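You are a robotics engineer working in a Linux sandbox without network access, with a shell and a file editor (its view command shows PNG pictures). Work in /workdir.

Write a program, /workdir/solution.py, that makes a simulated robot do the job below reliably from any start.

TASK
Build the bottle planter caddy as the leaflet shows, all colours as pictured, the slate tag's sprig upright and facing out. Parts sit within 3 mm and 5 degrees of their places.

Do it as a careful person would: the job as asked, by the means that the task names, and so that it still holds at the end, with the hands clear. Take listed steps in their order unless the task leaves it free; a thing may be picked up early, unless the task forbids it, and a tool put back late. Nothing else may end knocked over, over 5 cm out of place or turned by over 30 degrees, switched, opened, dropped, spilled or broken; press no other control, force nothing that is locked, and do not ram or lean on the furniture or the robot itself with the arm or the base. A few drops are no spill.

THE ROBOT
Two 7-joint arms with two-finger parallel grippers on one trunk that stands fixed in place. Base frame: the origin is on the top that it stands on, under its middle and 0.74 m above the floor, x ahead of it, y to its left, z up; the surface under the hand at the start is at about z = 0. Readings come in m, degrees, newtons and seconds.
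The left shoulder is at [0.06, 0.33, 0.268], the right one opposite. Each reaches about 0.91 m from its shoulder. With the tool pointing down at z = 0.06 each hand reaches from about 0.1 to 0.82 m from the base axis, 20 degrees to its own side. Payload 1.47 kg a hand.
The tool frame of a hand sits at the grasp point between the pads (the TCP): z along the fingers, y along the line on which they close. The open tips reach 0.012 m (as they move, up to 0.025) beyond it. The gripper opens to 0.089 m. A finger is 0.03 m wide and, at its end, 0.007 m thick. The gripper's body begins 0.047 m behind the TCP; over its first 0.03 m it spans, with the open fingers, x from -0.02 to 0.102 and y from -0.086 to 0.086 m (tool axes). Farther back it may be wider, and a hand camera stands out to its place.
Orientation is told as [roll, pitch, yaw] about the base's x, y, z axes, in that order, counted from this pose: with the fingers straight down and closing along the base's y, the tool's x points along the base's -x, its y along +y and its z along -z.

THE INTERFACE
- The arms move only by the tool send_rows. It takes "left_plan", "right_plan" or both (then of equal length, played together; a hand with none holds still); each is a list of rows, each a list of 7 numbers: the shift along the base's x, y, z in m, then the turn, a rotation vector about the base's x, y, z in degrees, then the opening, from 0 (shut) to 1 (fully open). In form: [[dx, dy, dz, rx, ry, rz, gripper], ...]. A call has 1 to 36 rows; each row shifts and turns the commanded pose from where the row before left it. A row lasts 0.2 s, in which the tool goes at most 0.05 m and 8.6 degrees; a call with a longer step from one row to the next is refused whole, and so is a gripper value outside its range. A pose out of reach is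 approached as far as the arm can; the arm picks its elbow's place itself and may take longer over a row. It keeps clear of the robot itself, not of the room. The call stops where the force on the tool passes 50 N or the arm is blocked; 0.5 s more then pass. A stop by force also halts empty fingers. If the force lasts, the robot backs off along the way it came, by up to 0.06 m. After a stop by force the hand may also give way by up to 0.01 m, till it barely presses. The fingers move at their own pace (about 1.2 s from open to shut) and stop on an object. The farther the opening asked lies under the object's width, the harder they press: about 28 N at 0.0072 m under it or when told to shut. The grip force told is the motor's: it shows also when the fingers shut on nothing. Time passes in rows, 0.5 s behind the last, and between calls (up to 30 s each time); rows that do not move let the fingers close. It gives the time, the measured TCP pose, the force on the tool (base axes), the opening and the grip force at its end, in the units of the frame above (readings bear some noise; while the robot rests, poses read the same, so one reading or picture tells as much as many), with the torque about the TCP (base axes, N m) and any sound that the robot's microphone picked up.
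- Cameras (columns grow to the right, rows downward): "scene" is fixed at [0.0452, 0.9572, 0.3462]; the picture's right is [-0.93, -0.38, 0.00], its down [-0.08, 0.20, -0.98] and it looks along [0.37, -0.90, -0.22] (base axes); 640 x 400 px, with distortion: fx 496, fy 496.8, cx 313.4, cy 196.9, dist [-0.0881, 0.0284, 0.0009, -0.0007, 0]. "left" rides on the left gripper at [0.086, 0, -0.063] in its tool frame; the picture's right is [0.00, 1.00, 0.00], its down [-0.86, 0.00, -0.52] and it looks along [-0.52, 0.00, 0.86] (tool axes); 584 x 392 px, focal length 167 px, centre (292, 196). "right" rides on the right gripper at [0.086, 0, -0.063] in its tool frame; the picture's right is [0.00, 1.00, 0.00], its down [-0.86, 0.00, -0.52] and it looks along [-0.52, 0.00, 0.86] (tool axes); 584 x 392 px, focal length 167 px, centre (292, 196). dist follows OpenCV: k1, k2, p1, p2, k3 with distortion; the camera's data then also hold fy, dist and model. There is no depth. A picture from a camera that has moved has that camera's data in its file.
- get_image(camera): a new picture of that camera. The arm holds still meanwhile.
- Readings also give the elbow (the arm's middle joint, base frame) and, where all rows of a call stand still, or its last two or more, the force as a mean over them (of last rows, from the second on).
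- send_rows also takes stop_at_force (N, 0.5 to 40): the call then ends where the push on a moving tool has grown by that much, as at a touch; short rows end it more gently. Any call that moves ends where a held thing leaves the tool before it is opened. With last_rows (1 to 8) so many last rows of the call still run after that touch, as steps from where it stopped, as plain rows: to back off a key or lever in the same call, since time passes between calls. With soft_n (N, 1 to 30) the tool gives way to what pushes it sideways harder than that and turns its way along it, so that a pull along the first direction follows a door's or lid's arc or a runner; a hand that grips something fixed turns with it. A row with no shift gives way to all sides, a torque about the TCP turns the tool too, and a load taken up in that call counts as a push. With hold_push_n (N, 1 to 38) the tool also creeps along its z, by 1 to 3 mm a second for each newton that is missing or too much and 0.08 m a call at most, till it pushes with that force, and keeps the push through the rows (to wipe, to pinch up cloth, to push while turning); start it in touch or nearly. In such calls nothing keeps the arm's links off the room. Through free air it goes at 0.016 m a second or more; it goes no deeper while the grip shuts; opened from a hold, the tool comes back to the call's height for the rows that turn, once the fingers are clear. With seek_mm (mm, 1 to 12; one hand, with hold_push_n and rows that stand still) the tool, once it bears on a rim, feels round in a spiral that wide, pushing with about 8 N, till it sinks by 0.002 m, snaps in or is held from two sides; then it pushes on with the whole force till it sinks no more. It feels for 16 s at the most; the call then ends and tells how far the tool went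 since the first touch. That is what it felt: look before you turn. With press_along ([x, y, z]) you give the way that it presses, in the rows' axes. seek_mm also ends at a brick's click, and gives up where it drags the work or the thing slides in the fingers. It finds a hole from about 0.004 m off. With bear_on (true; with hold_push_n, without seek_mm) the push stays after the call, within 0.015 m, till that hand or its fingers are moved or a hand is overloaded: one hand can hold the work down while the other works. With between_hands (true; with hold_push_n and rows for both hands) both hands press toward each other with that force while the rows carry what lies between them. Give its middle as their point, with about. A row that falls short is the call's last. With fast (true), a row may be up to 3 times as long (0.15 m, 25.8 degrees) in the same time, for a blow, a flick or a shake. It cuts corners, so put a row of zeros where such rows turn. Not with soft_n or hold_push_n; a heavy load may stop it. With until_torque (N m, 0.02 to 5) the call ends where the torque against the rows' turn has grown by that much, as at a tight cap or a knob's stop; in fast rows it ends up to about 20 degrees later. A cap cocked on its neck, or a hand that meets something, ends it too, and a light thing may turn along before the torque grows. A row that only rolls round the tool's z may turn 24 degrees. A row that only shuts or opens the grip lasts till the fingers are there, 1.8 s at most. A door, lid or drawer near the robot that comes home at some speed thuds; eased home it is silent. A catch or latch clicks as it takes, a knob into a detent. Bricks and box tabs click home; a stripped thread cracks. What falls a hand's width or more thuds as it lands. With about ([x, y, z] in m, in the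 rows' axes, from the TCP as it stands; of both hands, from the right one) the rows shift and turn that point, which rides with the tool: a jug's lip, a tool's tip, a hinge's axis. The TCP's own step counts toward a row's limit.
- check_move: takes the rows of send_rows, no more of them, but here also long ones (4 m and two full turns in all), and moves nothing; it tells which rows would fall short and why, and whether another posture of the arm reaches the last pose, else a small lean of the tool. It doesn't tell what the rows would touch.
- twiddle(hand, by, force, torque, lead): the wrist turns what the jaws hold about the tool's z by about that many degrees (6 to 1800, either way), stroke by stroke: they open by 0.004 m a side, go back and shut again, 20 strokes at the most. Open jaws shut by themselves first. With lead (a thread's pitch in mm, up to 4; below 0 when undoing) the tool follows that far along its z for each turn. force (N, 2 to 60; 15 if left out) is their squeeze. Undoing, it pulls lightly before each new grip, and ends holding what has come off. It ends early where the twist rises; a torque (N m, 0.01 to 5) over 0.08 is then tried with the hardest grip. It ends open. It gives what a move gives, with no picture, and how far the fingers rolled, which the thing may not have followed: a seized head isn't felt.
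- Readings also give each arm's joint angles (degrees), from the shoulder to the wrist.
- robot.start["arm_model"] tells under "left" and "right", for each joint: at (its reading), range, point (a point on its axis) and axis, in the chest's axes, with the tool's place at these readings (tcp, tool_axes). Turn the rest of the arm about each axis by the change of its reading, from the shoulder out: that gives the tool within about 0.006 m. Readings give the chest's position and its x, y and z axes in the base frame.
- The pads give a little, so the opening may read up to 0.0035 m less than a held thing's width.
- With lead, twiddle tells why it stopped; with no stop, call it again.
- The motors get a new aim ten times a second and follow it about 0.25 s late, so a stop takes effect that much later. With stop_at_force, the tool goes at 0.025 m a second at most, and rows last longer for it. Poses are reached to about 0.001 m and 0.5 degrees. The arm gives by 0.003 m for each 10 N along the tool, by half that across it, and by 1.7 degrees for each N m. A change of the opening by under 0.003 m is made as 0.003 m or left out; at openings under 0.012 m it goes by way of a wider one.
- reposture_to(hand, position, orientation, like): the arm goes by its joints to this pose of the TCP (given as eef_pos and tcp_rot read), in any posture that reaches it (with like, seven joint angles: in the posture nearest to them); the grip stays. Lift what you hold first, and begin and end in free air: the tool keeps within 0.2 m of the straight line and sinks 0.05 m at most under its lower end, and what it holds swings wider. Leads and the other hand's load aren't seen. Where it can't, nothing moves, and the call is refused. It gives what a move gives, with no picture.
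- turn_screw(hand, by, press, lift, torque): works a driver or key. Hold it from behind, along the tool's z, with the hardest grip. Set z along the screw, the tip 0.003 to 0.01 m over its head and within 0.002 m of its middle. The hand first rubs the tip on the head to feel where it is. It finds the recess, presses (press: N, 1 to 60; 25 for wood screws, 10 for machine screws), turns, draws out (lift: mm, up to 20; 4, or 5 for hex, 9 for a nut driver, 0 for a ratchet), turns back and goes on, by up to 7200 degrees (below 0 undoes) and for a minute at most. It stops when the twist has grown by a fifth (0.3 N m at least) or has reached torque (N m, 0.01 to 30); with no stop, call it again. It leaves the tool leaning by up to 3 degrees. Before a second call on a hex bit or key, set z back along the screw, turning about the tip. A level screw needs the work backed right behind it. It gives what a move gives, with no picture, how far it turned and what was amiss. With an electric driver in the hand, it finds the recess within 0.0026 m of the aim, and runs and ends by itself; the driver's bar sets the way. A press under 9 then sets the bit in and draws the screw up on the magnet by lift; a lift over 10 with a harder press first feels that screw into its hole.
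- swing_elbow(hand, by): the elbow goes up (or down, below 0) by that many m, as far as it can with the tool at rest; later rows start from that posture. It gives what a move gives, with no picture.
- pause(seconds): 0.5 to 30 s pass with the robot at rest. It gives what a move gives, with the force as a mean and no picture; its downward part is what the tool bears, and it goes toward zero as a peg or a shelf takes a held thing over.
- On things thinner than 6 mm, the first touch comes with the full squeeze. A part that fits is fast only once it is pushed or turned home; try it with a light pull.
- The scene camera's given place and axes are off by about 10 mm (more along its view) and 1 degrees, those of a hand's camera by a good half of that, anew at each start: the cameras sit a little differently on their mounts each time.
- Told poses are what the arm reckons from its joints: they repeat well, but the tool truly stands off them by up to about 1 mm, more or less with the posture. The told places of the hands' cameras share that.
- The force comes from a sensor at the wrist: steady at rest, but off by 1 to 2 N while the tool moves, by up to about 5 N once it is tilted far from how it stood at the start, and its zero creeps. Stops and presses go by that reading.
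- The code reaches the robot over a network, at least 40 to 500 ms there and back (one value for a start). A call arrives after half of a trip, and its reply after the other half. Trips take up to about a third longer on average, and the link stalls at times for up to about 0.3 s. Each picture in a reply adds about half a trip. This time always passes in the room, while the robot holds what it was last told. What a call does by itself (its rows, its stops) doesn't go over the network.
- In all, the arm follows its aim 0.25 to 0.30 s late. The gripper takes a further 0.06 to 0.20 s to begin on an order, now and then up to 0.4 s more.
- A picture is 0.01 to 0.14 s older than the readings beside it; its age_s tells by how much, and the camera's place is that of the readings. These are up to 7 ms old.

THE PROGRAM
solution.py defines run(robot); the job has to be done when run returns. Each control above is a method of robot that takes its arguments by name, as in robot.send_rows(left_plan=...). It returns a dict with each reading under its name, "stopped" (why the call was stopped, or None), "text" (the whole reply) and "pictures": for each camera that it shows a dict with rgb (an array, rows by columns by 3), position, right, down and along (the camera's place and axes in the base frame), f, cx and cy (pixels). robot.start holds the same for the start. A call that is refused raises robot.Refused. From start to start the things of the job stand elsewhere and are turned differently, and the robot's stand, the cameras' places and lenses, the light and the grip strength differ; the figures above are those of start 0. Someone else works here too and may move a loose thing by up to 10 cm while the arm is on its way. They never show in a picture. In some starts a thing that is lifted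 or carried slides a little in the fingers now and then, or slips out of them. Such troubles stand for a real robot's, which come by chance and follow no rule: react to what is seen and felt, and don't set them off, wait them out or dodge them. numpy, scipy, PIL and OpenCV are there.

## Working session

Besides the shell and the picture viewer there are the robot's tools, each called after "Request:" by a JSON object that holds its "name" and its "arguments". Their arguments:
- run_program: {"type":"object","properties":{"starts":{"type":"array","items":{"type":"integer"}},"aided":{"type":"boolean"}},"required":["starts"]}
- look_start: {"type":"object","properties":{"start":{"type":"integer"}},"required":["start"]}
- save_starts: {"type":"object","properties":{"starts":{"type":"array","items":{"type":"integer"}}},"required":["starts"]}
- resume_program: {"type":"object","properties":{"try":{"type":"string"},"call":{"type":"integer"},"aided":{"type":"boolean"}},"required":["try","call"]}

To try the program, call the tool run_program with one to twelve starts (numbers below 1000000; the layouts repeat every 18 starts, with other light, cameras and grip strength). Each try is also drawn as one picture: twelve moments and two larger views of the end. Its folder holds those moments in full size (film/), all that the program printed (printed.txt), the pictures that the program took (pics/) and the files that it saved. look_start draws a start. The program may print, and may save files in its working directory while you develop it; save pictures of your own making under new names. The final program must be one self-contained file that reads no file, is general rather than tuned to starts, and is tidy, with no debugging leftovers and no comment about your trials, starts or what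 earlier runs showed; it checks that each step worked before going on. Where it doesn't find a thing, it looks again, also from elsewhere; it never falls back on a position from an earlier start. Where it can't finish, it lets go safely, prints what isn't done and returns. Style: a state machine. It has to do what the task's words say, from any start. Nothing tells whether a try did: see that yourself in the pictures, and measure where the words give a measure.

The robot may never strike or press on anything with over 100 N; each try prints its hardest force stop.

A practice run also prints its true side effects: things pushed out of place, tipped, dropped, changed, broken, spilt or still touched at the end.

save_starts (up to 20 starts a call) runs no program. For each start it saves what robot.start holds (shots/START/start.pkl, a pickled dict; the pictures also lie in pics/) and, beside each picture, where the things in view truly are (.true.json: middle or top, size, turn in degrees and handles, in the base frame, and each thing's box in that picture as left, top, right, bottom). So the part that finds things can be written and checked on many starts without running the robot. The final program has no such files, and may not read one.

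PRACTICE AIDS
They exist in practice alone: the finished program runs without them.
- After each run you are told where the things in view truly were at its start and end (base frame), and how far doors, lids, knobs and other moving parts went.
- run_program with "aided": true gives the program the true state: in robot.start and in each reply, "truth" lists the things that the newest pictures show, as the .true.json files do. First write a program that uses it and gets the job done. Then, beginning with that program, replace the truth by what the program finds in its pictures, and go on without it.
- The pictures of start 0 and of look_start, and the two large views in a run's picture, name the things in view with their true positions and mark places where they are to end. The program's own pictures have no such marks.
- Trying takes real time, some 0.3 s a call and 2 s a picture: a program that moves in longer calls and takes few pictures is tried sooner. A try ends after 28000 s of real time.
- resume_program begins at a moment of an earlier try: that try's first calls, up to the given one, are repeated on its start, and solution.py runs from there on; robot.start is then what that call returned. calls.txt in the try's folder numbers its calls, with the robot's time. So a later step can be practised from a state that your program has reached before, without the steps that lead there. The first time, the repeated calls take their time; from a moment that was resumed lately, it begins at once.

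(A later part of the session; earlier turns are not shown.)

```bash
cd /workdir/dev; cat p1_geometry.py p2_kit.py
```

```text
"""Builds the bottle planter caddy with two arms, guided by the hand cameras.

The job is a state machine (class Job).  It surveys the table, then takes the leaflet's steps
in order; each part is planned for, looked at, gripped, carried, seated and checked.
Lengths are in metres and angles in degrees.  A pose is a 4 x 4 matrix in the robot's base frame.
"""
import copy
import functools
import itertools
import re

import cv2
import numpy as np
from scipy import ndimage
from scipy.optimize import least_squares
from scipy.spatial.transform import Rotation, Slerp

MM = 0.001
UP = np.array([0.0, 0.0, 1.0])


# ---------------------------------------------------------------------------------- poses

def pose(rotation=np.eye(3), place=(0, 0, 0)):
    result = np.eye(4)
    result[:3, :3], result[:3, 3] = rotation, place
    return result


def stack(rotations, places):
    result = np.tile(np.eye(4), (len(places), 1, 1))
    result[:, :3, :3], result[:, :3, 3] = rotations.as_matrix(), places
    return result


def shift(x, y, z):
    return pose(place=(x, y, z))


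def lifted(frame, height):
    return shift(0, 0, height) @ frame


def turn(axes, degrees):
    return pose(Rotation.from_euler(axes, degrees, degrees=True).as_matrix())


def nudge(step):
    """The pose for a shift and a rotation vector (radians)."""
    return pose(Rotation.from_rotvec(step[3:]).as_matrix(), step[:3])


def difference(start, end):
    """The shift and the rotation vector (radians) from one pose to another, in base axes."""
    return np.r_[end[:3, 3] - start[:3, 3], Rotation.from_matrix(end[:3, :3] @ start[:3, :3].T).as_rotvec()]


def apply(frame, points):
    return points @ np.swapaxes(frame[..., :3, :3], -1, -2) + frame[..., None, :3, 3]


def unit(vectors):
    return vectors / np.maximum(np.linalg.norm(vectors, axis=-1, keepdims=True), 1e-12)


def angle_between(a, b):
    return np.degrees(np.arccos(np.clip(np.sum(unit(a) * unit(b), -1), -1, 1)))


inverse = np.linalg.inv
TOOL_DOWN = turn('y', 180)


# --------------------------------------------------------------------------------- solids

def line(start, end, pitch=4 * MM):
    """Samples of a straight edge: rows of a point and its tangent."""
    start, end = np.asarray(start, float), np.asarray(end, float)
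    count = int(np.clip(np.linalg.norm(end - start) / pitch, 2, 30))
    along = (np.arange(count)[:, None] + 1) / (count + 1)
    return np.c_[start + along * (end - start), np.tile(unit(end - start), (count, 1))]


def circle(x, y, z, radius, count=36):
    angle = np.arange(count) * 2 * np.pi / count
    cos, sin = np.cos(angle), np.sin(angle)
    return np.c_[x + radius * cos, y + radius * sin, z + 0 * cos, -sin, cos, 0 * cos]


def rectangle(x, y, z, length, width):
    corners = [(x + i * length / 2, y + j * width / 2, z) for i, j in ((1, 1), (-1, 1), (-1, -1), (1, -1))]
    return np.vstack([line(corners[i - 1], corners[i]) for i in range(4)])


class Box:
    """A block between two corners, given in millimetres."""

    def __init__(self, corner, opposite):
        self.low, self.high = np.sort([corner, opposite], axis=0) * MM
        self.corners = np.array(list(itertools.product(*zip(self.low, self.high))))

    def distance(self, points):
        beyond = np.maximum(self.low - points, points - self.high)
        return np.linalg.norm(np.maximum(beyond, 0), axis=-1) + np.minimum(beyond.max(-1), 0)

    def skin(self, pitch):
        steps = [np.linspace(a, b, int((b - a) / pitch) + 2) for a, b in zip(self.low, self.high)]
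        points = np.array(list(itertools.product(*steps)))
        return points[self.distance(points) > -1e-6]

    def edges(self):
        return np.vstack([line(a, b) for a, b in itertools.combinations(self.corners, 2) if np.sum(a != b) == 1])

    def limbs(self, eye):
        return np.zeros((0, 6))


class Cone:
    """A cylinder or truncated cone round the z axis, given in millimetres."""

    def __init__(self, bottom, bottom_radius, top, top_radius):
        self.z, self.radius = np.array([bottom, top]) * MM, np.array([bottom_radius, top_radius]) * MM
        self.slope = (top_radius - bottom_radius) / (top - bottom)
        self.corners = np.vstack([circle(0, 0, z, r, 24)[:, :3] for z, r in zip(self.z, self.radius)])

    def radius_at(self, z):
        return self.radius[0] + self.slope * (z - self.z[0])

    def distance(self, points):
        z = points[..., 2]
        side = (np.hypot(points[..., 0], points[..., 1]) - self.radius_at(z)) / np.hypot(1, self.slope)
        end = np.maximum(self.z[0] - z, z - self.z[1])
        return np.where(np.minimum(side, end) > 0, np.hypot(side, end), np.maximum(side, end))

    def skin(self, pitch):
        levels = np.linspace(*self.z, int(np.ptp(self.z) / pitch) + 2)
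        return np.vstack([circle(0, 0, z, self.radius_at(z), 12)[:, :3] for z in levels])

    def limbs(self, eye):
        """The two lines along which the side turns away from the eye."""
        ratio = self.radius_at(eye[2]) / max(np.hypot(eye[0], eye[1]), 1e-6)
        if abs(ratio) > 0.9:
            return np.zeros((0, 6))
        angles = np.arctan2(eye[1], eye[0]) + np.array([-1, 1]) * np.arccos(ratio)
        return np.vstack([line(*[(r * np.cos(a), r * np.sin(a), z) for z, r in zip(self.z, self.radius)])
                          for a in angles])


class Shape:
    """A rigid body: convex solids, and the sharp edges that a camera can see on it."""

    def __init__(self, solids, edges=(np.zeros((0, 6)),), pitch=12 * MM):
        self.solids, self.edges = solids, np.vstack(edges)
        self.corners = np.vstack([solid.corners for solid in solids])
        self.skin = np.vstack([solid.skin(pitch) for solid in solids])
        self.middle = (self.corners.min(0) + self.corners.max(0)) / 2
        self.size = np.linalg.norm(self.corners - self.middle, axis=1).max()

    def distance(self, points):
        return np.min([solid.distance(points) for solid in self.solids], axis=0)

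    def outline(self, eye):
        """The edge samples that the body itself does not hide from the eye."""
        samples = np.vstack([self.edges] + [solid.limbs(eye) for solid in self.solids])
        steps = np.array([2, 4, 7, 11, 16, 22, 30, 40, 52])[:, None, None] * MM
        depth = self.distance(samples[:, :3] + steps * unit(eye - samples[:, :3])).min(0)
        return samples[depth > -0.2 * MM]


# ---------------------------------------------------------------------------- the gripper

FULL_OPENING = 89 * MM
FINGER_HALF_WIDTH = 15 * MM
HAND_BODY = [Box((-24, -53, -47), (30, 53, -77)), Box((-37, -53, -77), (37, 53, -150)),
             Box((75, -16, -62), (113, 16, -99)), Box((37, -16, -95), (100, 16, -135)),
             Box((-42, -42, -150), (42, 42, -230))]
BODY_SKIN = np.vstack([solid.skin(pitch * MM) for solid, pitch in zip(HAND_BODY, (12, 16, 12, 16, 25))])


def tip_reach(width):
    """How far the fingertips stand beyond the TCP at this opening."""
    return np.interp(width, np.array([0, 30, 54, 66, 78, 89]) * MM, np.array([25, 24.5, 22, 20, 16.5, 12]) * MM)


def fingers(width):
    """The solids of both fingers with their links, in the tool frame."""
    pad, tip = width / 2 / MM, tip_reach(width) / MM
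    pieces = ((15, 0, 8, 0, 12), (15, 0, 12, 12, 40), (16, 0, 20, 40, 50), (16, 0, 29, 50, 62), (9, 8, 46, 56, 90))
    return [Box((-half, side * (pad + inner), tip - low), (half, side * (pad + outer), tip - high))
            for side in (1, -1) for half, inner, outer, low, high in pieces]


@functools.lru_cache(maxsize=None)
def hand_skin(width):
    return np.vstack([BODY_SKIN] + [solid.skin(9 * MM) for solid in fingers(width)])


# -------------------------------------------------------------------------------- the kit
# Each part has its origin in the middle of its foot, with z up as it stands in the caddy.

BASE_TOP, BASE_FLOOR = 34 * MM, 14 * MM
POCKETS = [(x * MM, 8 * MM) for x in (-70, 0, 70)]
MORTISES = [(x * MM, 0.0) for x in (-122, 122)]
TAG_SLOT = (0.0, -39 * MM)
RACK_FLOOR = 12 * MM
NECK_ABOVE_CUP, PLANT_ABOVE_NECK, BOARD_SHOULDER = 17.5 * MM, 48.5 * MM, 185 * MM

# A colour: a path in the plane of log(red / green) and log(blue / green), the path's half width,
# and the range of log brightness against the table.
COLOURS = {
    'green glass': ([(-0.6, -0.46), (-1.6, -1.38)], 0.18, (-2.6, 0.6)),
    'amber glass': ([(0.75, -0.55), (0.97, -0.98), (1.35, -0.45), (0.9, -0.42)], 0.17, (-2.0, 1.0)),
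    'blue glass': ([(-0.2, 0.62), (-0.5, 1.3)], 0.18, (-2.4, 1.0)),
    'green plant': ([(-0.3, -0.5), (-0.6, -1.15)], 0.17, (-5.0, -1.6)),
    'purple plant': ([(0.45, 0.4), (0.9, 0.9)], 0.2, (-5.0, -1.6)),
    'yellow plant': ([(0.33, -0.75), (0.4, -1.35)], 0.16, (-4.2, -0.9)),
    'light wood': ([(0.23, -0.1), (0.35, -0.38)], 0.09, (-1.3, 0.7)),
    'wood': ([(0.26, -0.17), (0.72, -0.78)], 0.1, (-2.9, 0.5)),
    'walnut': ([(0.1, 0.23), (0.33, -0.04), (0.5, -0.2)], 0.075, (-2.6, -0.1)),
    'slate': ([(-0.04, 0.24), (0.1, -0.1)], 0.12, (-4.5, -1.1)),
}


class Hold:
    """Where the pads may take a part: their middle and the part's width there (mm), the tool's yaw
    and roll, the angles by which it may lean about the line on which the pads close, and a cost."""

    def __init__(self, middle, width, yaw=0, roll=0, leans=range(-50, 51, 10), cost=0.0):
        self.frame = shift(*np.multiply(middle, MM)) @ turn('xz', (roll, yaw))
        self.width, self.leans, self.cost = width * MM, leans, cost


class Kind:
    """What the parts of one kind share.

    rests: the stable poses (a tilt and the level it stands on), before any turn about the vertical.
    twins: the turns that leave the part looking the same.
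    depth: how far it sinks into its seat.
    funnel: whether that seat is a cone in which it has to centre itself.
    """

    def __init__(self, name, shape, rests, twins, holds, depth=BASE_TOP - BASE_FLOOR, funnel=False):
        self.name, self.shape, self.twins, self.holds = name, shape, np.array(twins), holds
        self.depth, self.funnel = depth, funnel
        self.rests = [self.resting(turn('xy', tilt), level) for tilt, level in rests]
        self.round = len(twins) > 4

    def resting(self, tilt, level):
        return shift(0, 0, level - apply(tilt, self.shape.corners)[:, 2].min()) @ tilt


def block_shape(boxes, marks=()):
    return Shape(boxes, [box.edges() for box in boxes] + list(marks))


def rim(height):
    return [circle(0, 0, height * MM, 27 * MM), circle(0, 0, height * MM, 24 * MM)]


NO_TURN = [np.eye(4)]
HALF_TURN = [np.eye(4), turn('z', 180)]
ANY_TURN = [turn('z', angle) for angle in range(0, 360, 10)]
STANDING, IN_RACK = ((0, 0), 0), ((0, 0), RACK_FLOOR)

BASE = Kind('base',
            Shape([Box((-140, -52, 0), (140, 52, 34))],
                  [rectangle(0, 0, BASE_TOP, 280 * MM, 104 * MM), rectangle(*TAG_SLOT, BASE_TOP, 61.2 * MM, 5.8 * MM)]
                  + [circle(*at, BASE_TOP, 27.75 * MM) for at in POCKETS]
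                  + [rectangle(*at, BASE_TOP, 12.6 * MM, 44.6 * MM) for at in MORTISES]),
            [STANDING], NO_TURN,
            [Hold((x, 8, 29), 23, yaw, leans=[0]) for x in (-35, 35) for yaw in (-90, 90)])
CUP = Kind('cup',
           Shape([Cone(0, 27, 70, 27)], rim(70) + [circle(0, 0, 0, 27 * MM)]),
           [STANDING, ((0, 90), 0)], ANY_TURN, [Hold((0, 0, 52), 54)])
NECK = Kind('neck',
            Shape([Cone(0, 11, 30, 11), Cone(30, 11, 55, 27), Cone(55, 27, 80, 27)], rim(80) + [circle(0, 0, 0, 11 * MM, 12)]),
            [STANDING, IN_RACK, ((0, 73.8), 0)], ANY_TURN, [Hold((0, 0, 68), 54)],
            depth=70 * MM - NECK_ABOVE_CUP, funnel=True)
PLANT = Kind('succulent',
             Shape([Cone(0, 19, 36, 20.5), Cone(36, 23, 48, 23), Cone(48, 23, 60, 12)],
                   [circle(0, 0, 0, 19 * MM), circle(0, 0, 46 * MM, 23 * MM)]),
             [STANDING, ((0, 80), 0)], ANY_TURN, [Hold((0, 0, 48), 50)],
             depth=80 * MM - PLANT_ABOVE_NECK, funnel=True)
TAG = Kind('tag',
           block_shape([Box((-30, -2.5, 0), (30, 2.5, 50))]),
           [IN_RACK, ((90, 0), 0)], NO_TURN,
           [Hold((0, y, 43), 60, 90, leans=range(-35, 1, 5), cost=-y / 20) for y in (0, -4, -8)])
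BOARD = Kind('end board',
             block_shape([Box((-6, -22, 0), (6, 22, 185)), Box((-6, -8, 185), (6, 8, 205))]),
             [IN_RACK, ((0, 90), 0)], HALF_TURN,
             [Hold((0, 0, 160), 12, 90, leans=range(-20, 21, 10)), Hold((0, 0, 165), 44, cost=0.5)])
HANDLE = Kind('handle',
              block_shape([Box((-140, -16, 0), (140, 16, 14))], [rectangle(*at, 14 * MM, 12.8 * MM, 16.8 * MM) for at in MORTISES]),
              [IN_RACK, STANDING], HALF_TURN,
              [Hold((x, 0, 14), 32, leans=[0], cost=abs(x + 35) / 30) for x in (-20, -35, -50)]
              + [Hold((x, 0, 9), 34, roll=roll, leans=[0], cost=2) for x in (-20, -35, -50) for roll in (-12, 12)])


class Part:
    """One part of the kit, with its seat in the base's frame."""

    def __init__(self, name, kind, colour, seat=None):
        self.name, self.kind, self.colour, self.seat = name, kind, colour, seat
        self.shape = kind.shape
        self.pose = None        # where it is, if that is known
        self.last_seen = None   # where it was when it was lost
        self.origin = None      # where it stood at first
        self.waypoint = None    # where it is to go before it goes to its seat
        self.merit = 0.0        # how well the pictures showed it at first
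        self.tries, self.seated = 0, False

    def middle(self):
        return apply(self.pose, self.shape.middle[None])[0]

    def top(self):
        return apply(self.pose, self.shape.corners)[:, 2].max()

    def lose(self):
        self.last_seen, self.pose, self.waypoint, self.seated = self.pose, None, None, False


def leaflet_parts():
    """The parts in the leaflet's order.  Colours run from left to right as seen from the tag."""
    glasses, plants = ('green', 'amber', 'blue'), ('green', 'purple', 'yellow')
    neck_level = BASE_FLOOR + NECK_ABOVE_CUP
    rows = ((CUP, glasses, 'glass', BASE_FLOOR), (NECK, glasses, 'glass', neck_level),
            (PLANT, plants, 'plant', neck_level + PLANT_ABOVE_NECK))
    parts = [Part('base', BASE, 'light wood')]
    for kind, hues, stuff, level in rows:
        parts += [Part(f'{hue} {kind.name}', kind, f'{hue} {stuff}', shift(*at, level)) for hue, at in zip(hues, POCKETS)]
    parts.append(Part('slate tag', TAG, 'slate', shift(*TAG_SLOT, BASE_FLOOR)))
    parts += [Part(f'{side} end board', BOARD, 'wood', shift(*at, BASE_FLOOR)) for side, at in zip(('left', 'right'), MORTISES)]
    parts.append(Part('handle', HANDLE, 'walnut', shift(0, 0, BASE_FLOOR + BOARD_SHOULDER)))
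    return parts
```

```bash
cd /workdir/dev; cat p3_vision.py
```

```text
# ------------------------------------------------------------------------------- pictures

MOUNT_ERROR = np.r_[[6 * MM] * 3, np.radians([0.6] * 3)]
LINEAR_LIGHT = np.float32((np.arange(256) / 255) ** 2.2)


class Camera:
    """A hand camera: how it truly sits against its told place, and its colour cast."""

    def __init__(self):
        self.error = np.eye(4)
        self.cast = np.zeros(3, np.float32)


class View:
    """One picture, with the tool's pose and the fingers' opening when it was taken."""

    def __init__(self, camera, picture, tool, width):
        self.camera, self.rgb, self.tool, self.width = camera, np.uint8(picture['rgb']), tool, width
        axes = Rotation.from_matrix(np.array([picture[key] for key in ('right', 'down', 'along')]).T)
        self.told = pose(axes.as_matrix(), picture['position'])
        self.lens = np.array([[picture['f'], 0, picture['cx'] - 0.5], [0, picture['f'], picture['cy'] - 0.5], [0, 0, 1]])
        self.matched = None, None
        self.load = ()

    @property
    def light(self):
        return cv2.LUT(self.rgb, LINEAR_LIGHT)

    @property
    def smooth(self):
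        return cv2.GaussianBlur(self.light, (0, 0), 0.7) + np.float32(0.002)

    @property
    def pose(self):
        return self.told @ self.camera.error

    @property
    def eye(self):
        return self.pose[:3, 3]

    def project(self, points):
        """Pixels and depths of points in the base frame."""
        scaled = apply(inverse(self.pose), points) @ self.lens.T
        return scaled[..., :2] / np.maximum(scaled[..., 2:], 0.01), scaled[..., 2]

    def homography(self, origin, across, down):
        """Maps the cells of a plane, given by its origin and two steps, to pixels."""
        return self.lens @ self.pose[:3, :3].T @ np.array([across, down, origin - self.eye]).T

    def silhouette(self, solids, frame, margin=0):
        mask = np.zeros(self.rgb.shape[:2], np.uint8)
        for solid in solids:
            pixels, depth = self.project(apply(frame, solid.corners))
            if depth.max() > 0.02:
                cv2.fillConvexPoly(mask, cv2.convexHull(np.int32(pixels * 8)), 1, shift=3)
        return cv2.dilate(mask, np.ones((2 * margin + 1,) * 2, np.uint8)) > 0

    def clear(self, blockers=()):
        """The pixels that neither the gripper, its load nor one of the given parts covers."""
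        covered = self.silhouette(fingers(self.width) + HAND_BODY[:1], self.tool, 3)
        for part in (*self.load, *blockers):
            covered |= self.silhouette(part.shape.solids, part.pose, 2)
        return ~covered

    def table_light(self):
        """The log colours of the brighter pixels that lie where the table is."""
        grid = np.mgrid[0.04:0.5:0.01, -0.35:0.35:0.01, 0:1].reshape(3, -1).T + (0, self.eye[1], 0)
        pixels = self.project(grid)[0]
        colours = np.log(sample(self.smooth, pixels[sample(self.clear(), pixels)]))
        return colours[colours[:, 1] >= np.percentile(colours[:, 1], 55)] if len(colours) else np.zeros((1, 3))

    def likeness(self, colour):
        """How well each pixel matches one of COLOURS, from 0 to 1."""
        if self.matched[0] != colour:
            self.matched = colour, self.match(colour)
        return self.matched[1]

    def match(self, colour):
        path, half_width, (darkest, brightest) = COLOURS[colour]
        light = self.smooth * np.exp(-self.camera.cast - max(float(np.median(self.table_light()[:, 1])), -1.6))
        peak = np.maximum(np.maximum(light[..., 0], light[..., 1]), light[..., 2])
        red, green, blue = cv2.split(np.log(light + 0.15 * peak[..., None]))
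        stray = np.inf
        for (u0, v0), (u1, v1) in zip(path, path[1:]):
            u, v, du, dv = red - green - u0, blue - green - v0, u1 - u0, v1 - v0
            along = np.clip((u * du + v * dv) / (du * du + dv * dv), 0, 1)
            stray = np.minimum(stray, ((u - along * du) ** 2 + (v - along * dv) ** 2) / half_width ** 2)
        stray += ((np.log(peak) - np.clip(np.log(peak), darkest, brightest)) / 0.3) ** 2
        return 1 / (1 + stray * stray * stray)


def sample(image, pixels):
    """The image's values at the nearest pixels; zero outside it."""
    columns, rows = np.rint(pixels).astype(int).T
    inside = (columns >= 0) & (columns < image.shape[1]) & (rows >= 0) & (rows < image.shape[0])
    values = np.zeros((len(pixels), *image.shape[2:]), image.dtype)
    values[inside] = image[rows[inside], columns[inside]]
    return values


def warp(image, homography, size):
    """Resamples a picture on a plane.  What lies behind the camera comes out as zero."""
    result = cv2.warpPerspective(image, homography, size, flags=cv2.WARP_INVERSE_MAP | cv2.INTER_LINEAR)
    a, b, c = homography[2]
    result[a * np.arange(size[0]) + c < -b * np.arange(size[1])[:, None]] = 0
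    return result


def balance_colour(camera, views):
    """Takes the camera's colour cast from the table, which is nearly white."""
    casts = []
    for view in views:
        colours = view.table_light()
        colours = colours[colours.max(1) < -0.05]
        if len(colours) > 50:
            casts.append(np.median(colours - colours[:, 1:2], axis=0))
    if casts:
        camera.cast = np.median(casts, axis=0).astype(np.float32)


def table_features(view):
    """Distinct spots in a picture that is redrawn as from above: their places, rays and looks."""
    sift, cell, cells = cv2.SIFT_create(900, contrastThreshold=0.015, enable_precise_upscale=True), 2 * MM, 440
    corner = view.eye[:2] - cells * cell / 2
    plane = view.homography(np.r_[corner, 0], (cell, 0, 0), (0, cell, 0))
    free = cv2.erode(np.uint8(view.clear()), np.ones((15, 15)), borderValue=0)
    grey = warp(cv2.cvtColor(view.rgb, cv2.COLOR_RGB2GRAY), plane, (cells, cells))
    keys = list({key.pt: key for key in sift.detect(grey, warp(free, plane, (cells, cells)))}.values())
    for key in keys:
        key.angle = 0
    keys, looks = sift.compute(grey, keys)
    spots = np.array([(*key.pt, 1) for key in keys]).reshape(-1, 3)
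    return corner + cell * spots[:, :2], unit(spots @ (inverse(view.lens) @ plane).T), looks


def calibrate_on_features(camera, views):
    """Finds the camera's mounting error at which the rays to matching features meet."""
    matches = []
    for (one, (places, rays, looks)), (other, (other_places, other_rays, other_looks)) in itertools.combinations(
            [(view, table_features(view)) for view in views], 2):
        baseline = (other.eye - one.eye)[:2]
        if np.linalg.norm(baseline) < 0.4 and min(len(places), len(other_places)) > 10:
            parallax = places[:, None] - other_places
            lengthwise = np.clip(parallax @ baseline / (baseline @ baseline + 1e-9), 0, 0.5)
            plausible = np.linalg.norm(parallax - lengthwise[..., None] * baseline, axis=2) < 0.035
            matches += [(one.told, other.told, rays[pair[0].queryIdx], other_rays[pair[0].trainIdx])
                        for pair in cv2.BFMatcher().knnMatch(looks, other_looks, k=2, mask=np.uint8(plausible))
                        if len(pair) == 2 and pair[0].distance < min(0.6 * pair[1].distance, 200)]
    if len(matches) < 50:
        return
    first, second, first_rays, second_rays = map(np.array, zip(*matches))

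    def misses(error, tolerance):
        a, b = first @ nudge(error), second @ nudge(error)
        ray_a, ray_b = np.einsum('nij,nj->ni', a[:, :3, :3], first_rays), np.einsum('nij,nj->ni', b[:, :3, :3], second_rays)
        normal_a, normal_b = (np.cross(b[:, :3, 3] - a[:, :3, 3], ray) for ray in (ray_a, ray_b))
        pixels = views[0].lens[0, 0] * np.sum(normal_a * ray_b, 1) / np.sqrt(np.sum(normal_a ** 2 + normal_b ** 2, 1))
        return np.r_[pixels / np.hypot(pixels, tolerance), error / MOUNT_ERROR]

    error = np.zeros(6)
    for tolerance in (5, 2, 1, 0.5):
        error = least_squares(misses, error, x_scale=0.01, args=(tolerance,)).x
    camera.error = nudge(error)


# ------------------------------------------------------------------------- finding a part

CELL = 3 * MM
LEAST_MERIT = 0.06
DOUBTS = {BASE: [shift(0, 16 * MM, 0) @ turn('z', 180)], BOARD: [turn('z', -20), turn('z', 20)]}


class Area:
    """A grid of square cells on the table; rows run along x and columns along y."""

    def __init__(self, low, high, cell=CELL):
        self.low, self.cell = np.array(low, float), cell
        self.counts = tuple(int(n) for n in np.ceil((np.array(high) - self.low) / cell))
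        self.x, self.y = self.low[:, None, None] + np.indices(self.counts) * cell

    def picture(self, view, image, height):
        plane = view.homography(np.r_[self.low, height], (0, self.cell, 0), (self.cell, 0, 0))
        return warp(image, plane, self.counts[::-1])

    def points(self, height):
        return np.dstack([self.x, self.y, np.full(self.counts, height)])


class ColourCloud:
    """For each place in an area, the share of the views that show a given colour there."""

    def __init__(self, views, colour, area, blockers=()):
        self.area, self.layers, self.sources = area, {}, []
        for view in views:
            away = np.hypot(area.x - view.eye[0], area.y - view.eye[1]) / view.eye[2]
            if away.min() < 1:
                clear = np.float32(view.clear(blockers))
                self.sources.append((view, np.dstack([view.likeness(colour) * clear, clear]),
                                     np.float32(np.exp(-(away / 0.7) ** 2))[..., None]))

    def layer(self, height):
        key = round(height / (2 * MM))
        if key not in self.layers:
            total = np.zeros((*self.area.counts, 2), np.float32)
            for view, image, weight in self.sources:
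                total += self.area.picture(view, image, key * 2 * MM) * weight
            self.layers[key] = (total[..., 0] / (total[..., 1] + 0.05)) ** 2
        return self.layers[key]


def stencil(kind, frame, height):
    """A kernel for one level of a posed part: positive inside it and negative just outside."""
    reach = np.ceil((kind.shape.size + 15 * MM) / CELL) * CELL
    points = apply(inverse(frame), Area((-reach, -reach), (reach + CELL / 2,) * 2).points(height))
    distance = kind.shape.distance(points)
    inside, outside = distance < 0.5 * MM, (distance > 4 * MM) & (distance < 13 * MM)
    if kind is BASE:
        holes = np.any([np.hypot(points[..., 0] - x, points[..., 1] - y) < 26 * MM for x, y in POCKETS], axis=0)
        inside, outside = inside & ~holes, outside | holes
    return np.float32(inside / max(inside.sum(), 1) - outside / max(outside.sum(), 1))


def proposals(kind, cloud):
    """The poses, best first, at which the part's shape matches the colour cloud."""
    found = []
    for rest in kind.rests:
        middle = apply(rest, kind.shape.middle[None])[0]
        rest = shift(-middle[0], -middle[1], 0) @ rest
        heights = apply(rest, kind.shape.corners)[:, 2]
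        top, tall = heights.max() - MM, np.ptp(heights)
        upright = abs(rest[2, 2]) > 0.99
        levels = ([top] if tall < 0.04 or upright and kind in (CUP, NECK) else top - tall * np.array([0.15, 0.35, 0.55]))
        step = 360 if kind.round and upright else 4 if kind.shape.size > 0.12 else 12
        best, best_yaw = np.full(cloud.area.counts, -1.0), np.zeros(cloud.area.counts)
        for yaw in range(0, 180 if len(kind.twins) == 2 and upright else 360, step):
            frame = turn('z', yaw) @ rest
            score = np.mean([cv2.filter2D(cloud.layer(z), -1, stencil(kind, frame, z), borderType=cv2.BORDER_CONSTANT)
                             for z in levels], axis=0)
            best_yaw[score > best] = yaw
            best = np.maximum(best, score)
        peaks = np.argwhere((best == ndimage.maximum_filter(best, 13)) & (best > 0.06))
        for cell in sorted(map(tuple, peaks), key=lambda cell: -best[cell])[:4]:
            found.append((best[cell], shift(cloud.area.x[cell], cloud.area.y[cell], 0) @ turn('z', best_yaw[cell]) @ rest))
    return [frame for _, frame in sorted(found, key=lambda item: -item[0])]


# ------------------------------------------------------------------------ measuring a part

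def edge_equations(view, clear, shape, frame, window):
    """Looks for each model edge in the picture, within a window across it.

    Returns the edge points, how many pixels each moves across its edge for a shift of the point,
    how many pixels the edge that was found lies off, and how distinct it is (0 to 1).
    """
    samples = shape.outline(apply(inverse(frame), view.eye[None])[0])
    points, tangents = apply(frame, samples[:, :3]), samples[:, 3:] @ frame[:3, :3].T
    pixels, depth = view.project(points)
    seen = sample(clear, pixels) & (depth > 0.03) & (angle_between(tangents, points - view.eye) % 170 > 10)
    heights = apply(frame, shape.corners)[:, 2]
    if heights.min() > 8 * MM and heights.max() > BASE_TOP + 20 * MM:
        seen &= points[:, 2] > BASE_TOP
    points, tangents, pixels, depth = points[seen], tangents[seen], pixels[seen], depth[seen]
    if not len(points):
        return np.zeros((0, 3)), np.zeros((0, 3)), np.zeros(0), np.zeros(0)
    along = unit(view.project(points + 0.1 * MM * tangents)[0] - pixels)
    across = np.c_[-along[:, 1], along[:, 0]]
    slopes = np.stack([np.sum((view.project(points + 0.01 * MM * axis)[0] - pixels) * across, 1)
                       for axis in np.eye(3)], 1) / (0.01 * MM)
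    reach = np.clip(window * np.linalg.norm(slopes, axis=1), 1.2, 14)[:, None]
    offsets = np.arange(-np.ceil(reach.max()) - 2, np.ceil(reach.max()) + 2.1, 0.25)
    probes, light = pixels[:, None] + offsets[:, None] * across[:, None], view.light
    profile = sum(cv2.remap(light, np.float32(probes + side * along[:, None]), None, cv2.INTER_CUBIC,
                            borderMode=cv2.BORDER_REPLICATE) for side in (-1, 0, 1)) / 3
    steep = np.linalg.norm(ndimage.gaussian_filter1d(profile, 2.2, axis=1, order=1), axis=2)
    contrast = 4 * steep / (np.linalg.norm(ndimage.gaussian_filter1d(profile, 4, axis=1), axis=2) + 0.03)
    distinct = contrast ** 2 / (contrast ** 2 + 0.1 ** 2)
    peak = (steep >= np.roll(steep, 1, 1)) & (steep >= np.roll(steep, -1, 1)) & (np.abs(offsets) <= reach)
    merit = peak * distinct * np.exp(-0.5 * (offsets / reach) ** 2)
    rows, best = np.arange(len(points)), np.clip(merit.argmax(1), 1, len(offsets) - 2)
    before, at, after = (steep[rows, best + i] for i in (-1, 0, 1))
    found = offsets[best] + 0.125 * (before - after) / np.minimum(before - 2 * at + after, -1e-9)
    return points, slopes, found, np.where(merit.max(1) > 0, distinct[rows, best], 0)


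def fit(shape, frame, views, spread, window=5 * MM, blockers=(), about=None, cameras=()):
    """Refines a pose until the shape's edges lie on those in the pictures.

    spread tells how far the pose may plausibly be off: three shifts (mm) and three turns (degrees)
    in the frame `about`, by default a level one in the shape's middle.  The mounts of the listed
    cameras are refined too.
    Returns the pose and the share of the edge samples that the pictures confirm (NaN if too few show).
    """
    if about is None:
        about = shift(*apply(frame, shape.middle[None])[0]) @ turn('z', np.degrees(np.arctan2(frame[1, 0], frame[0, 0])))
    axes, pivot = about[:3, :3], about[:3, 3]
    stiffness = np.concatenate([np.multiply(spread, [MM] * 3 + [np.pi / 180] * 3)] + [MOUNT_ERROR / 2] * len(cameras)) ** -2
    moved, support = np.zeros(len(stiffness)), 0.0
    clears = [view.clear([part for part in blockers if hides(part, view, shape, frame)]) for view in views]
    for width in np.r_[np.geomspace(window, 0.7 * MM, 5), 0.7 * MM]:
        jacobians, misses, weights, scales = [], [], [], []
        for view, clear in zip(views, clears):
            points, slopes, found, distinct = edge_equations(view, clear, shape, frame, width)
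            blocks = [slopes @ axes, np.cross(points - pivot, slopes) @ axes]
            for camera in cameras:
                own = -view.pose[:3, :3] * (view.camera is camera)
                blocks += [slopes @ own, np.cross(points - view.eye, slopes) @ own]
            jacobians.append(np.hstack(blocks))
            misses.append(found)
            weights.append(distinct)
            scales.append(np.maximum(0.3, 0.3 * width * np.linalg.norm(slopes, axis=1)))
        if sum(map(len, misses)) < max(12, len(shape.edges) // 10):
            return frame, np.nan
        jacobian, miss, weight, tolerance = map(np.concatenate, (jacobians, misses, weights, scales))
        step = np.zeros(len(stiffness))
        for attempt in range(6):
            loose = tolerance * (3 if attempt < 2 else 1)
            trust = weight / (loose ** 2 + (miss - jacobian @ step) ** 2) / 6
            step = np.linalg.solve(jacobian.T @ (trust[:, None] * jacobian) + np.diag(stiffness),
                                   jacobian.T @ (trust * miss) - stiffness * moved)
        moved += step
        frame = shift(*pivot) @ nudge(np.r_[axes @ step[:3], axes @ step[3:6]]) @ shift(*-pivot) @ frame
        pivot = pivot + axes @ step[:3]
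        for i, camera in enumerate(cameras, 1):
            camera.error = camera.error @ nudge(step[6 * i:6 * i + 6])
        support = np.mean(weight * (np.abs(miss - jacobian @ step) < 0.7))
    return frame, support


def hides(part, view, shape, frame):
    """Whether the part lies between the camera and some of the shape."""
    if part.pose is None:
        return False
    targets = apply(frame, shape.skin[::7])
    steps = np.arange(0.01, 0.25, 0.008)[:, None, None]
    rays = targets + steps * unit(view.eye - targets)
    return part.shape.distance(apply(inverse(part.pose), rays)).min() < 0


def colour_match(part, frame, views, blockers=()):
    """The share of the part's colour inside its silhouette, less that just outside it."""
    sums = np.zeros((2, 2))
    for view in views:
        clear = view.clear([other for other in blockers if hides(other, view, part.shape, frame)])
        inside = view.silhouette(part.shape.solids, frame)
        band = view.silhouette(part.shape.solids, frame, 5) & ~view.silhouette(part.shape.solids, frame, 1)
        likeness = view.likeness(part.colour)
        sums += [(likeness[mask & clear].sum(), np.sum(mask & clear)) for mask in (inside, band)]
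    shares = sums[:, 0] / np.maximum(sums[:, 1], 30)
    return shares[0] - 0.7 * shares[1]


def best_views(views, point, count):
    """The views that show a point from nearest by."""
    showing = [view for view in views if view.project(point[None])[1][0] > 0.03
               and sample(view.clear(), view.project(point[None])[0])[0]]
    return sorted(showing, key=lambda view: np.linalg.norm(view.eye - point))[:count]


# ------------------------------------------------------------------ telling the parts apart

def measure(part, frame, views, blockers=(), reach=8):
    """Fits a loose part near a pose.  Returns the pose and how well the pictures bear it out."""
    spread = (reach, reach, 5, 12, 5, reach) if part.kind is HANDLE else (reach, reach, 1, 0.5, 0.5, reach)
    frame, support = fit(part.shape, frame, views, spread, blockers=blockers)
    return frame, np.nan_to_num(support) * colour_match(part, frame, views, blockers)


def misfit(part, frame, goal):
    """How far the part's farthest point is from where it would be at the goal."""
    points = part.shape.corners * (0, 0, 1) if part.kind.round else part.shape.corners
    return np.linalg.norm(apply(frame, points) - apply(goal @ part.kind.twins, points), axis=-1).max(1).min()


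def overlap(part, frame, other):
    core = part.shape.middle + 0.6 * (part.shape.skin - part.shape.middle)
    return other.shape.distance(apply(inverse(other.pose) @ frame, core)).min() < 0


def locate(missing, views, area, known):
    """Gives each missing part the best place in the area that no other part has taken."""
    candidates = []
    for colour in dict.fromkeys(part.colour for part in missing):
        cloud = ColourCloud(views, colour, area, known)
        for part in {part.kind: part for part in missing if part.colour == colour}.values():
            for frame in proposals(part.kind, cloud)[:10]:
                near = best_views(views, apply(frame, part.shape.middle[None])[0], 6)
                tries = [measure(part, frame @ doubt, near, known) for doubt in [np.eye(4), *DOUBTS.get(part.kind, ())]]
                frame, merit = max(tries, key=lambda tried: tried[1])
                if merit > LEAST_MERIT:
                    frame, merit = measure(part, frame, near, known)
                candidates.append((merit, part, frame))
    known = list(known)
    for merit, example, frame in sorted(candidates, key=lambda candidate: -candidate[0]):
        alike = [part for part in missing if (part.kind, part.colour) == (example.kind, example.colour) and part.pose is None]
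        if alike and merit > max(LEAST_MERIT, 0.4 * alike[0].merit) and not any(overlap(example, frame, other) for other in known):
            alike[0].pose, alike[0].merit = frame, alike[0].merit or merit
            known.append(alike[0])


def turn_to_sprig(frame, view):
    """The tag's pose with the sprig upright on its front.  If none shows, the front is the hidden face."""
    reverse, overturn = (shift(*TAG.shape.middle) @ turn(axis, 180) @ shift(*-TAG.shape.middle) for axis in 'zy')
    if (view.eye - frame[:3, 3]) @ frame[:3, 1] > 0:
        frame = frame @ reverse
    poses = [frame] if frame[2, 2] > 0.9 else [frame, frame @ overturn]
    upper_face = np.mgrid[-16:17, -2.5:-2:1, 28:45].reshape(3, -1).T * MM
    shades = [np.log(sample(view.smooth, view.project(apply(option, upper_face))[0]).mean(1) + 1e-3) for option in poses]
    contrasts = np.ptp(np.percentile(shades, (15, 85), axis=1), axis=0)
    return poses[contrasts.argmax()] if contrasts.max() > 0.5 else frame @ reverse


def confirmed(part, goal, views):
    """Whether the pictures show the part at its goal.  A succulent has few edges and is told by its colour."""
    frame, support = fit(part.shape, goal, views, (2, 2, 1, 3, 3, 1))
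    colour = colour_match(part, goal, views)
    print('  check', part.name, len(views), round(1000 * misfit(part, frame, goal), 1), round(support, 2), round(colour, 2))
    return colour > 0.16 if part.kind is PLANT else colour > 0.02 and support > 0.55 and misfit(part, frame, goal) < 6 * MM


# ---------------------------------------------------------------------- everything else

def stereo_points(one, other, masks):
    """The points that two views agree on, where the pictures show some texture."""
    baseline, focal, size, farthest = other.eye - one.eye, 150.0, 480, 0.5
    across = unit(baseline)
    down = unit(np.cross(-UP, across))
    axes = np.array([across, down, np.cross(across, down)]).T
    lens = np.array([[focal, 0, size / 2], [0, focal, size / 2], [0, 0, 1]])
    greys, frees = [], []
    for view, mask in zip((one, other), masks):
        mapping = view.lens @ view.pose[:3, :3].T @ axes @ inverse(lens)
        shade = warp(np.log(view.smooth.mean(2) + 0.01), mapping, (size, size))
        frees.append(cv2.erode(warp(np.uint8(mask), mapping, (size, size)), np.ones((5, 5))) > 0)
        greys.append(shade)
    span = focal * np.linalg.norm(baseline)
    least, count = int(span / farthest), 16 * int(np.ceil(span * (1 / 0.13 - 1 / farthest) / 16))
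    padded = [np.pad(np.uint8(np.clip(180 + 50 * (grey - np.median(grey[free])), 0, 255)), ((0, 0), (least + count, 0)))
              for grey, free in zip(greys, frees)]
    matcher = cv2.StereoSGBM_create(least, count, 5, P1=200, P2=1200, disp12MaxDiff=1, preFilterCap=20,
                                    uniquenessRatio=15, speckleWindowSize=60, speckleRange=1, mode=cv2.STEREO_SGBM_MODE_HH4)
    disparity = matcher.compute(*padded)[:, least + count:] / 16
    textured = cv2.blur(np.abs(cv2.Sobel(greys[0], cv2.CV_32F, 1, 0)), (3, 3)) > 0.25
    rows, columns = np.nonzero((disparity > least) & frees[0] & textured)
    disparity = disparity[rows, columns]
    shared = sample(frees[1], np.c_[columns - disparity, rows])
    rays = np.c_[columns, rows, np.ones(len(rows))] @ (axes @ inverse(lens)).T
    return (one.eye + rays * (span / disparity)[:, None])[shared]


def height_map(views, area, parts):
    """The height of whatever stands in each cell besides the parts, where several pairs of views agree on it."""
    votes = np.zeros((*area.counts, int(0.33 / area.cell)), np.uint8)
    masks = {view: view.clear(parts) for view in views}
    for one, other in itertools.combinations(views, 2):
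        if 0.05 < np.linalg.norm(one.eye - other.eye) < 0.2:
            points = stereo_points(one, other, (masks[one], masks[other]))
            cells = np.rint((points - (*area.low, 0)) / area.cell).astype(int)
            hit = np.zeros(votes.shape, bool)
            hit[tuple(cells[np.all((cells >= 0) & (cells < votes.shape), axis=1)].T)] = True
            votes += hit
    solid = votes >= 2
    solid[..., :3] = False
    lumps = ndimage.label(ndimage.binary_dilation(solid))[0]
    solid &= np.bincount(lumps[solid], minlength=lumps.max() + 1)[lumps] >= 25
    density = ndimage.gaussian_filter(np.float32(votes), 0.7)
    solid &= density > 0.55 * ndimage.maximum_filter(density, 5)
    return np.max(solid * np.arange(solid.shape[2]), axis=2) * area.cell
```

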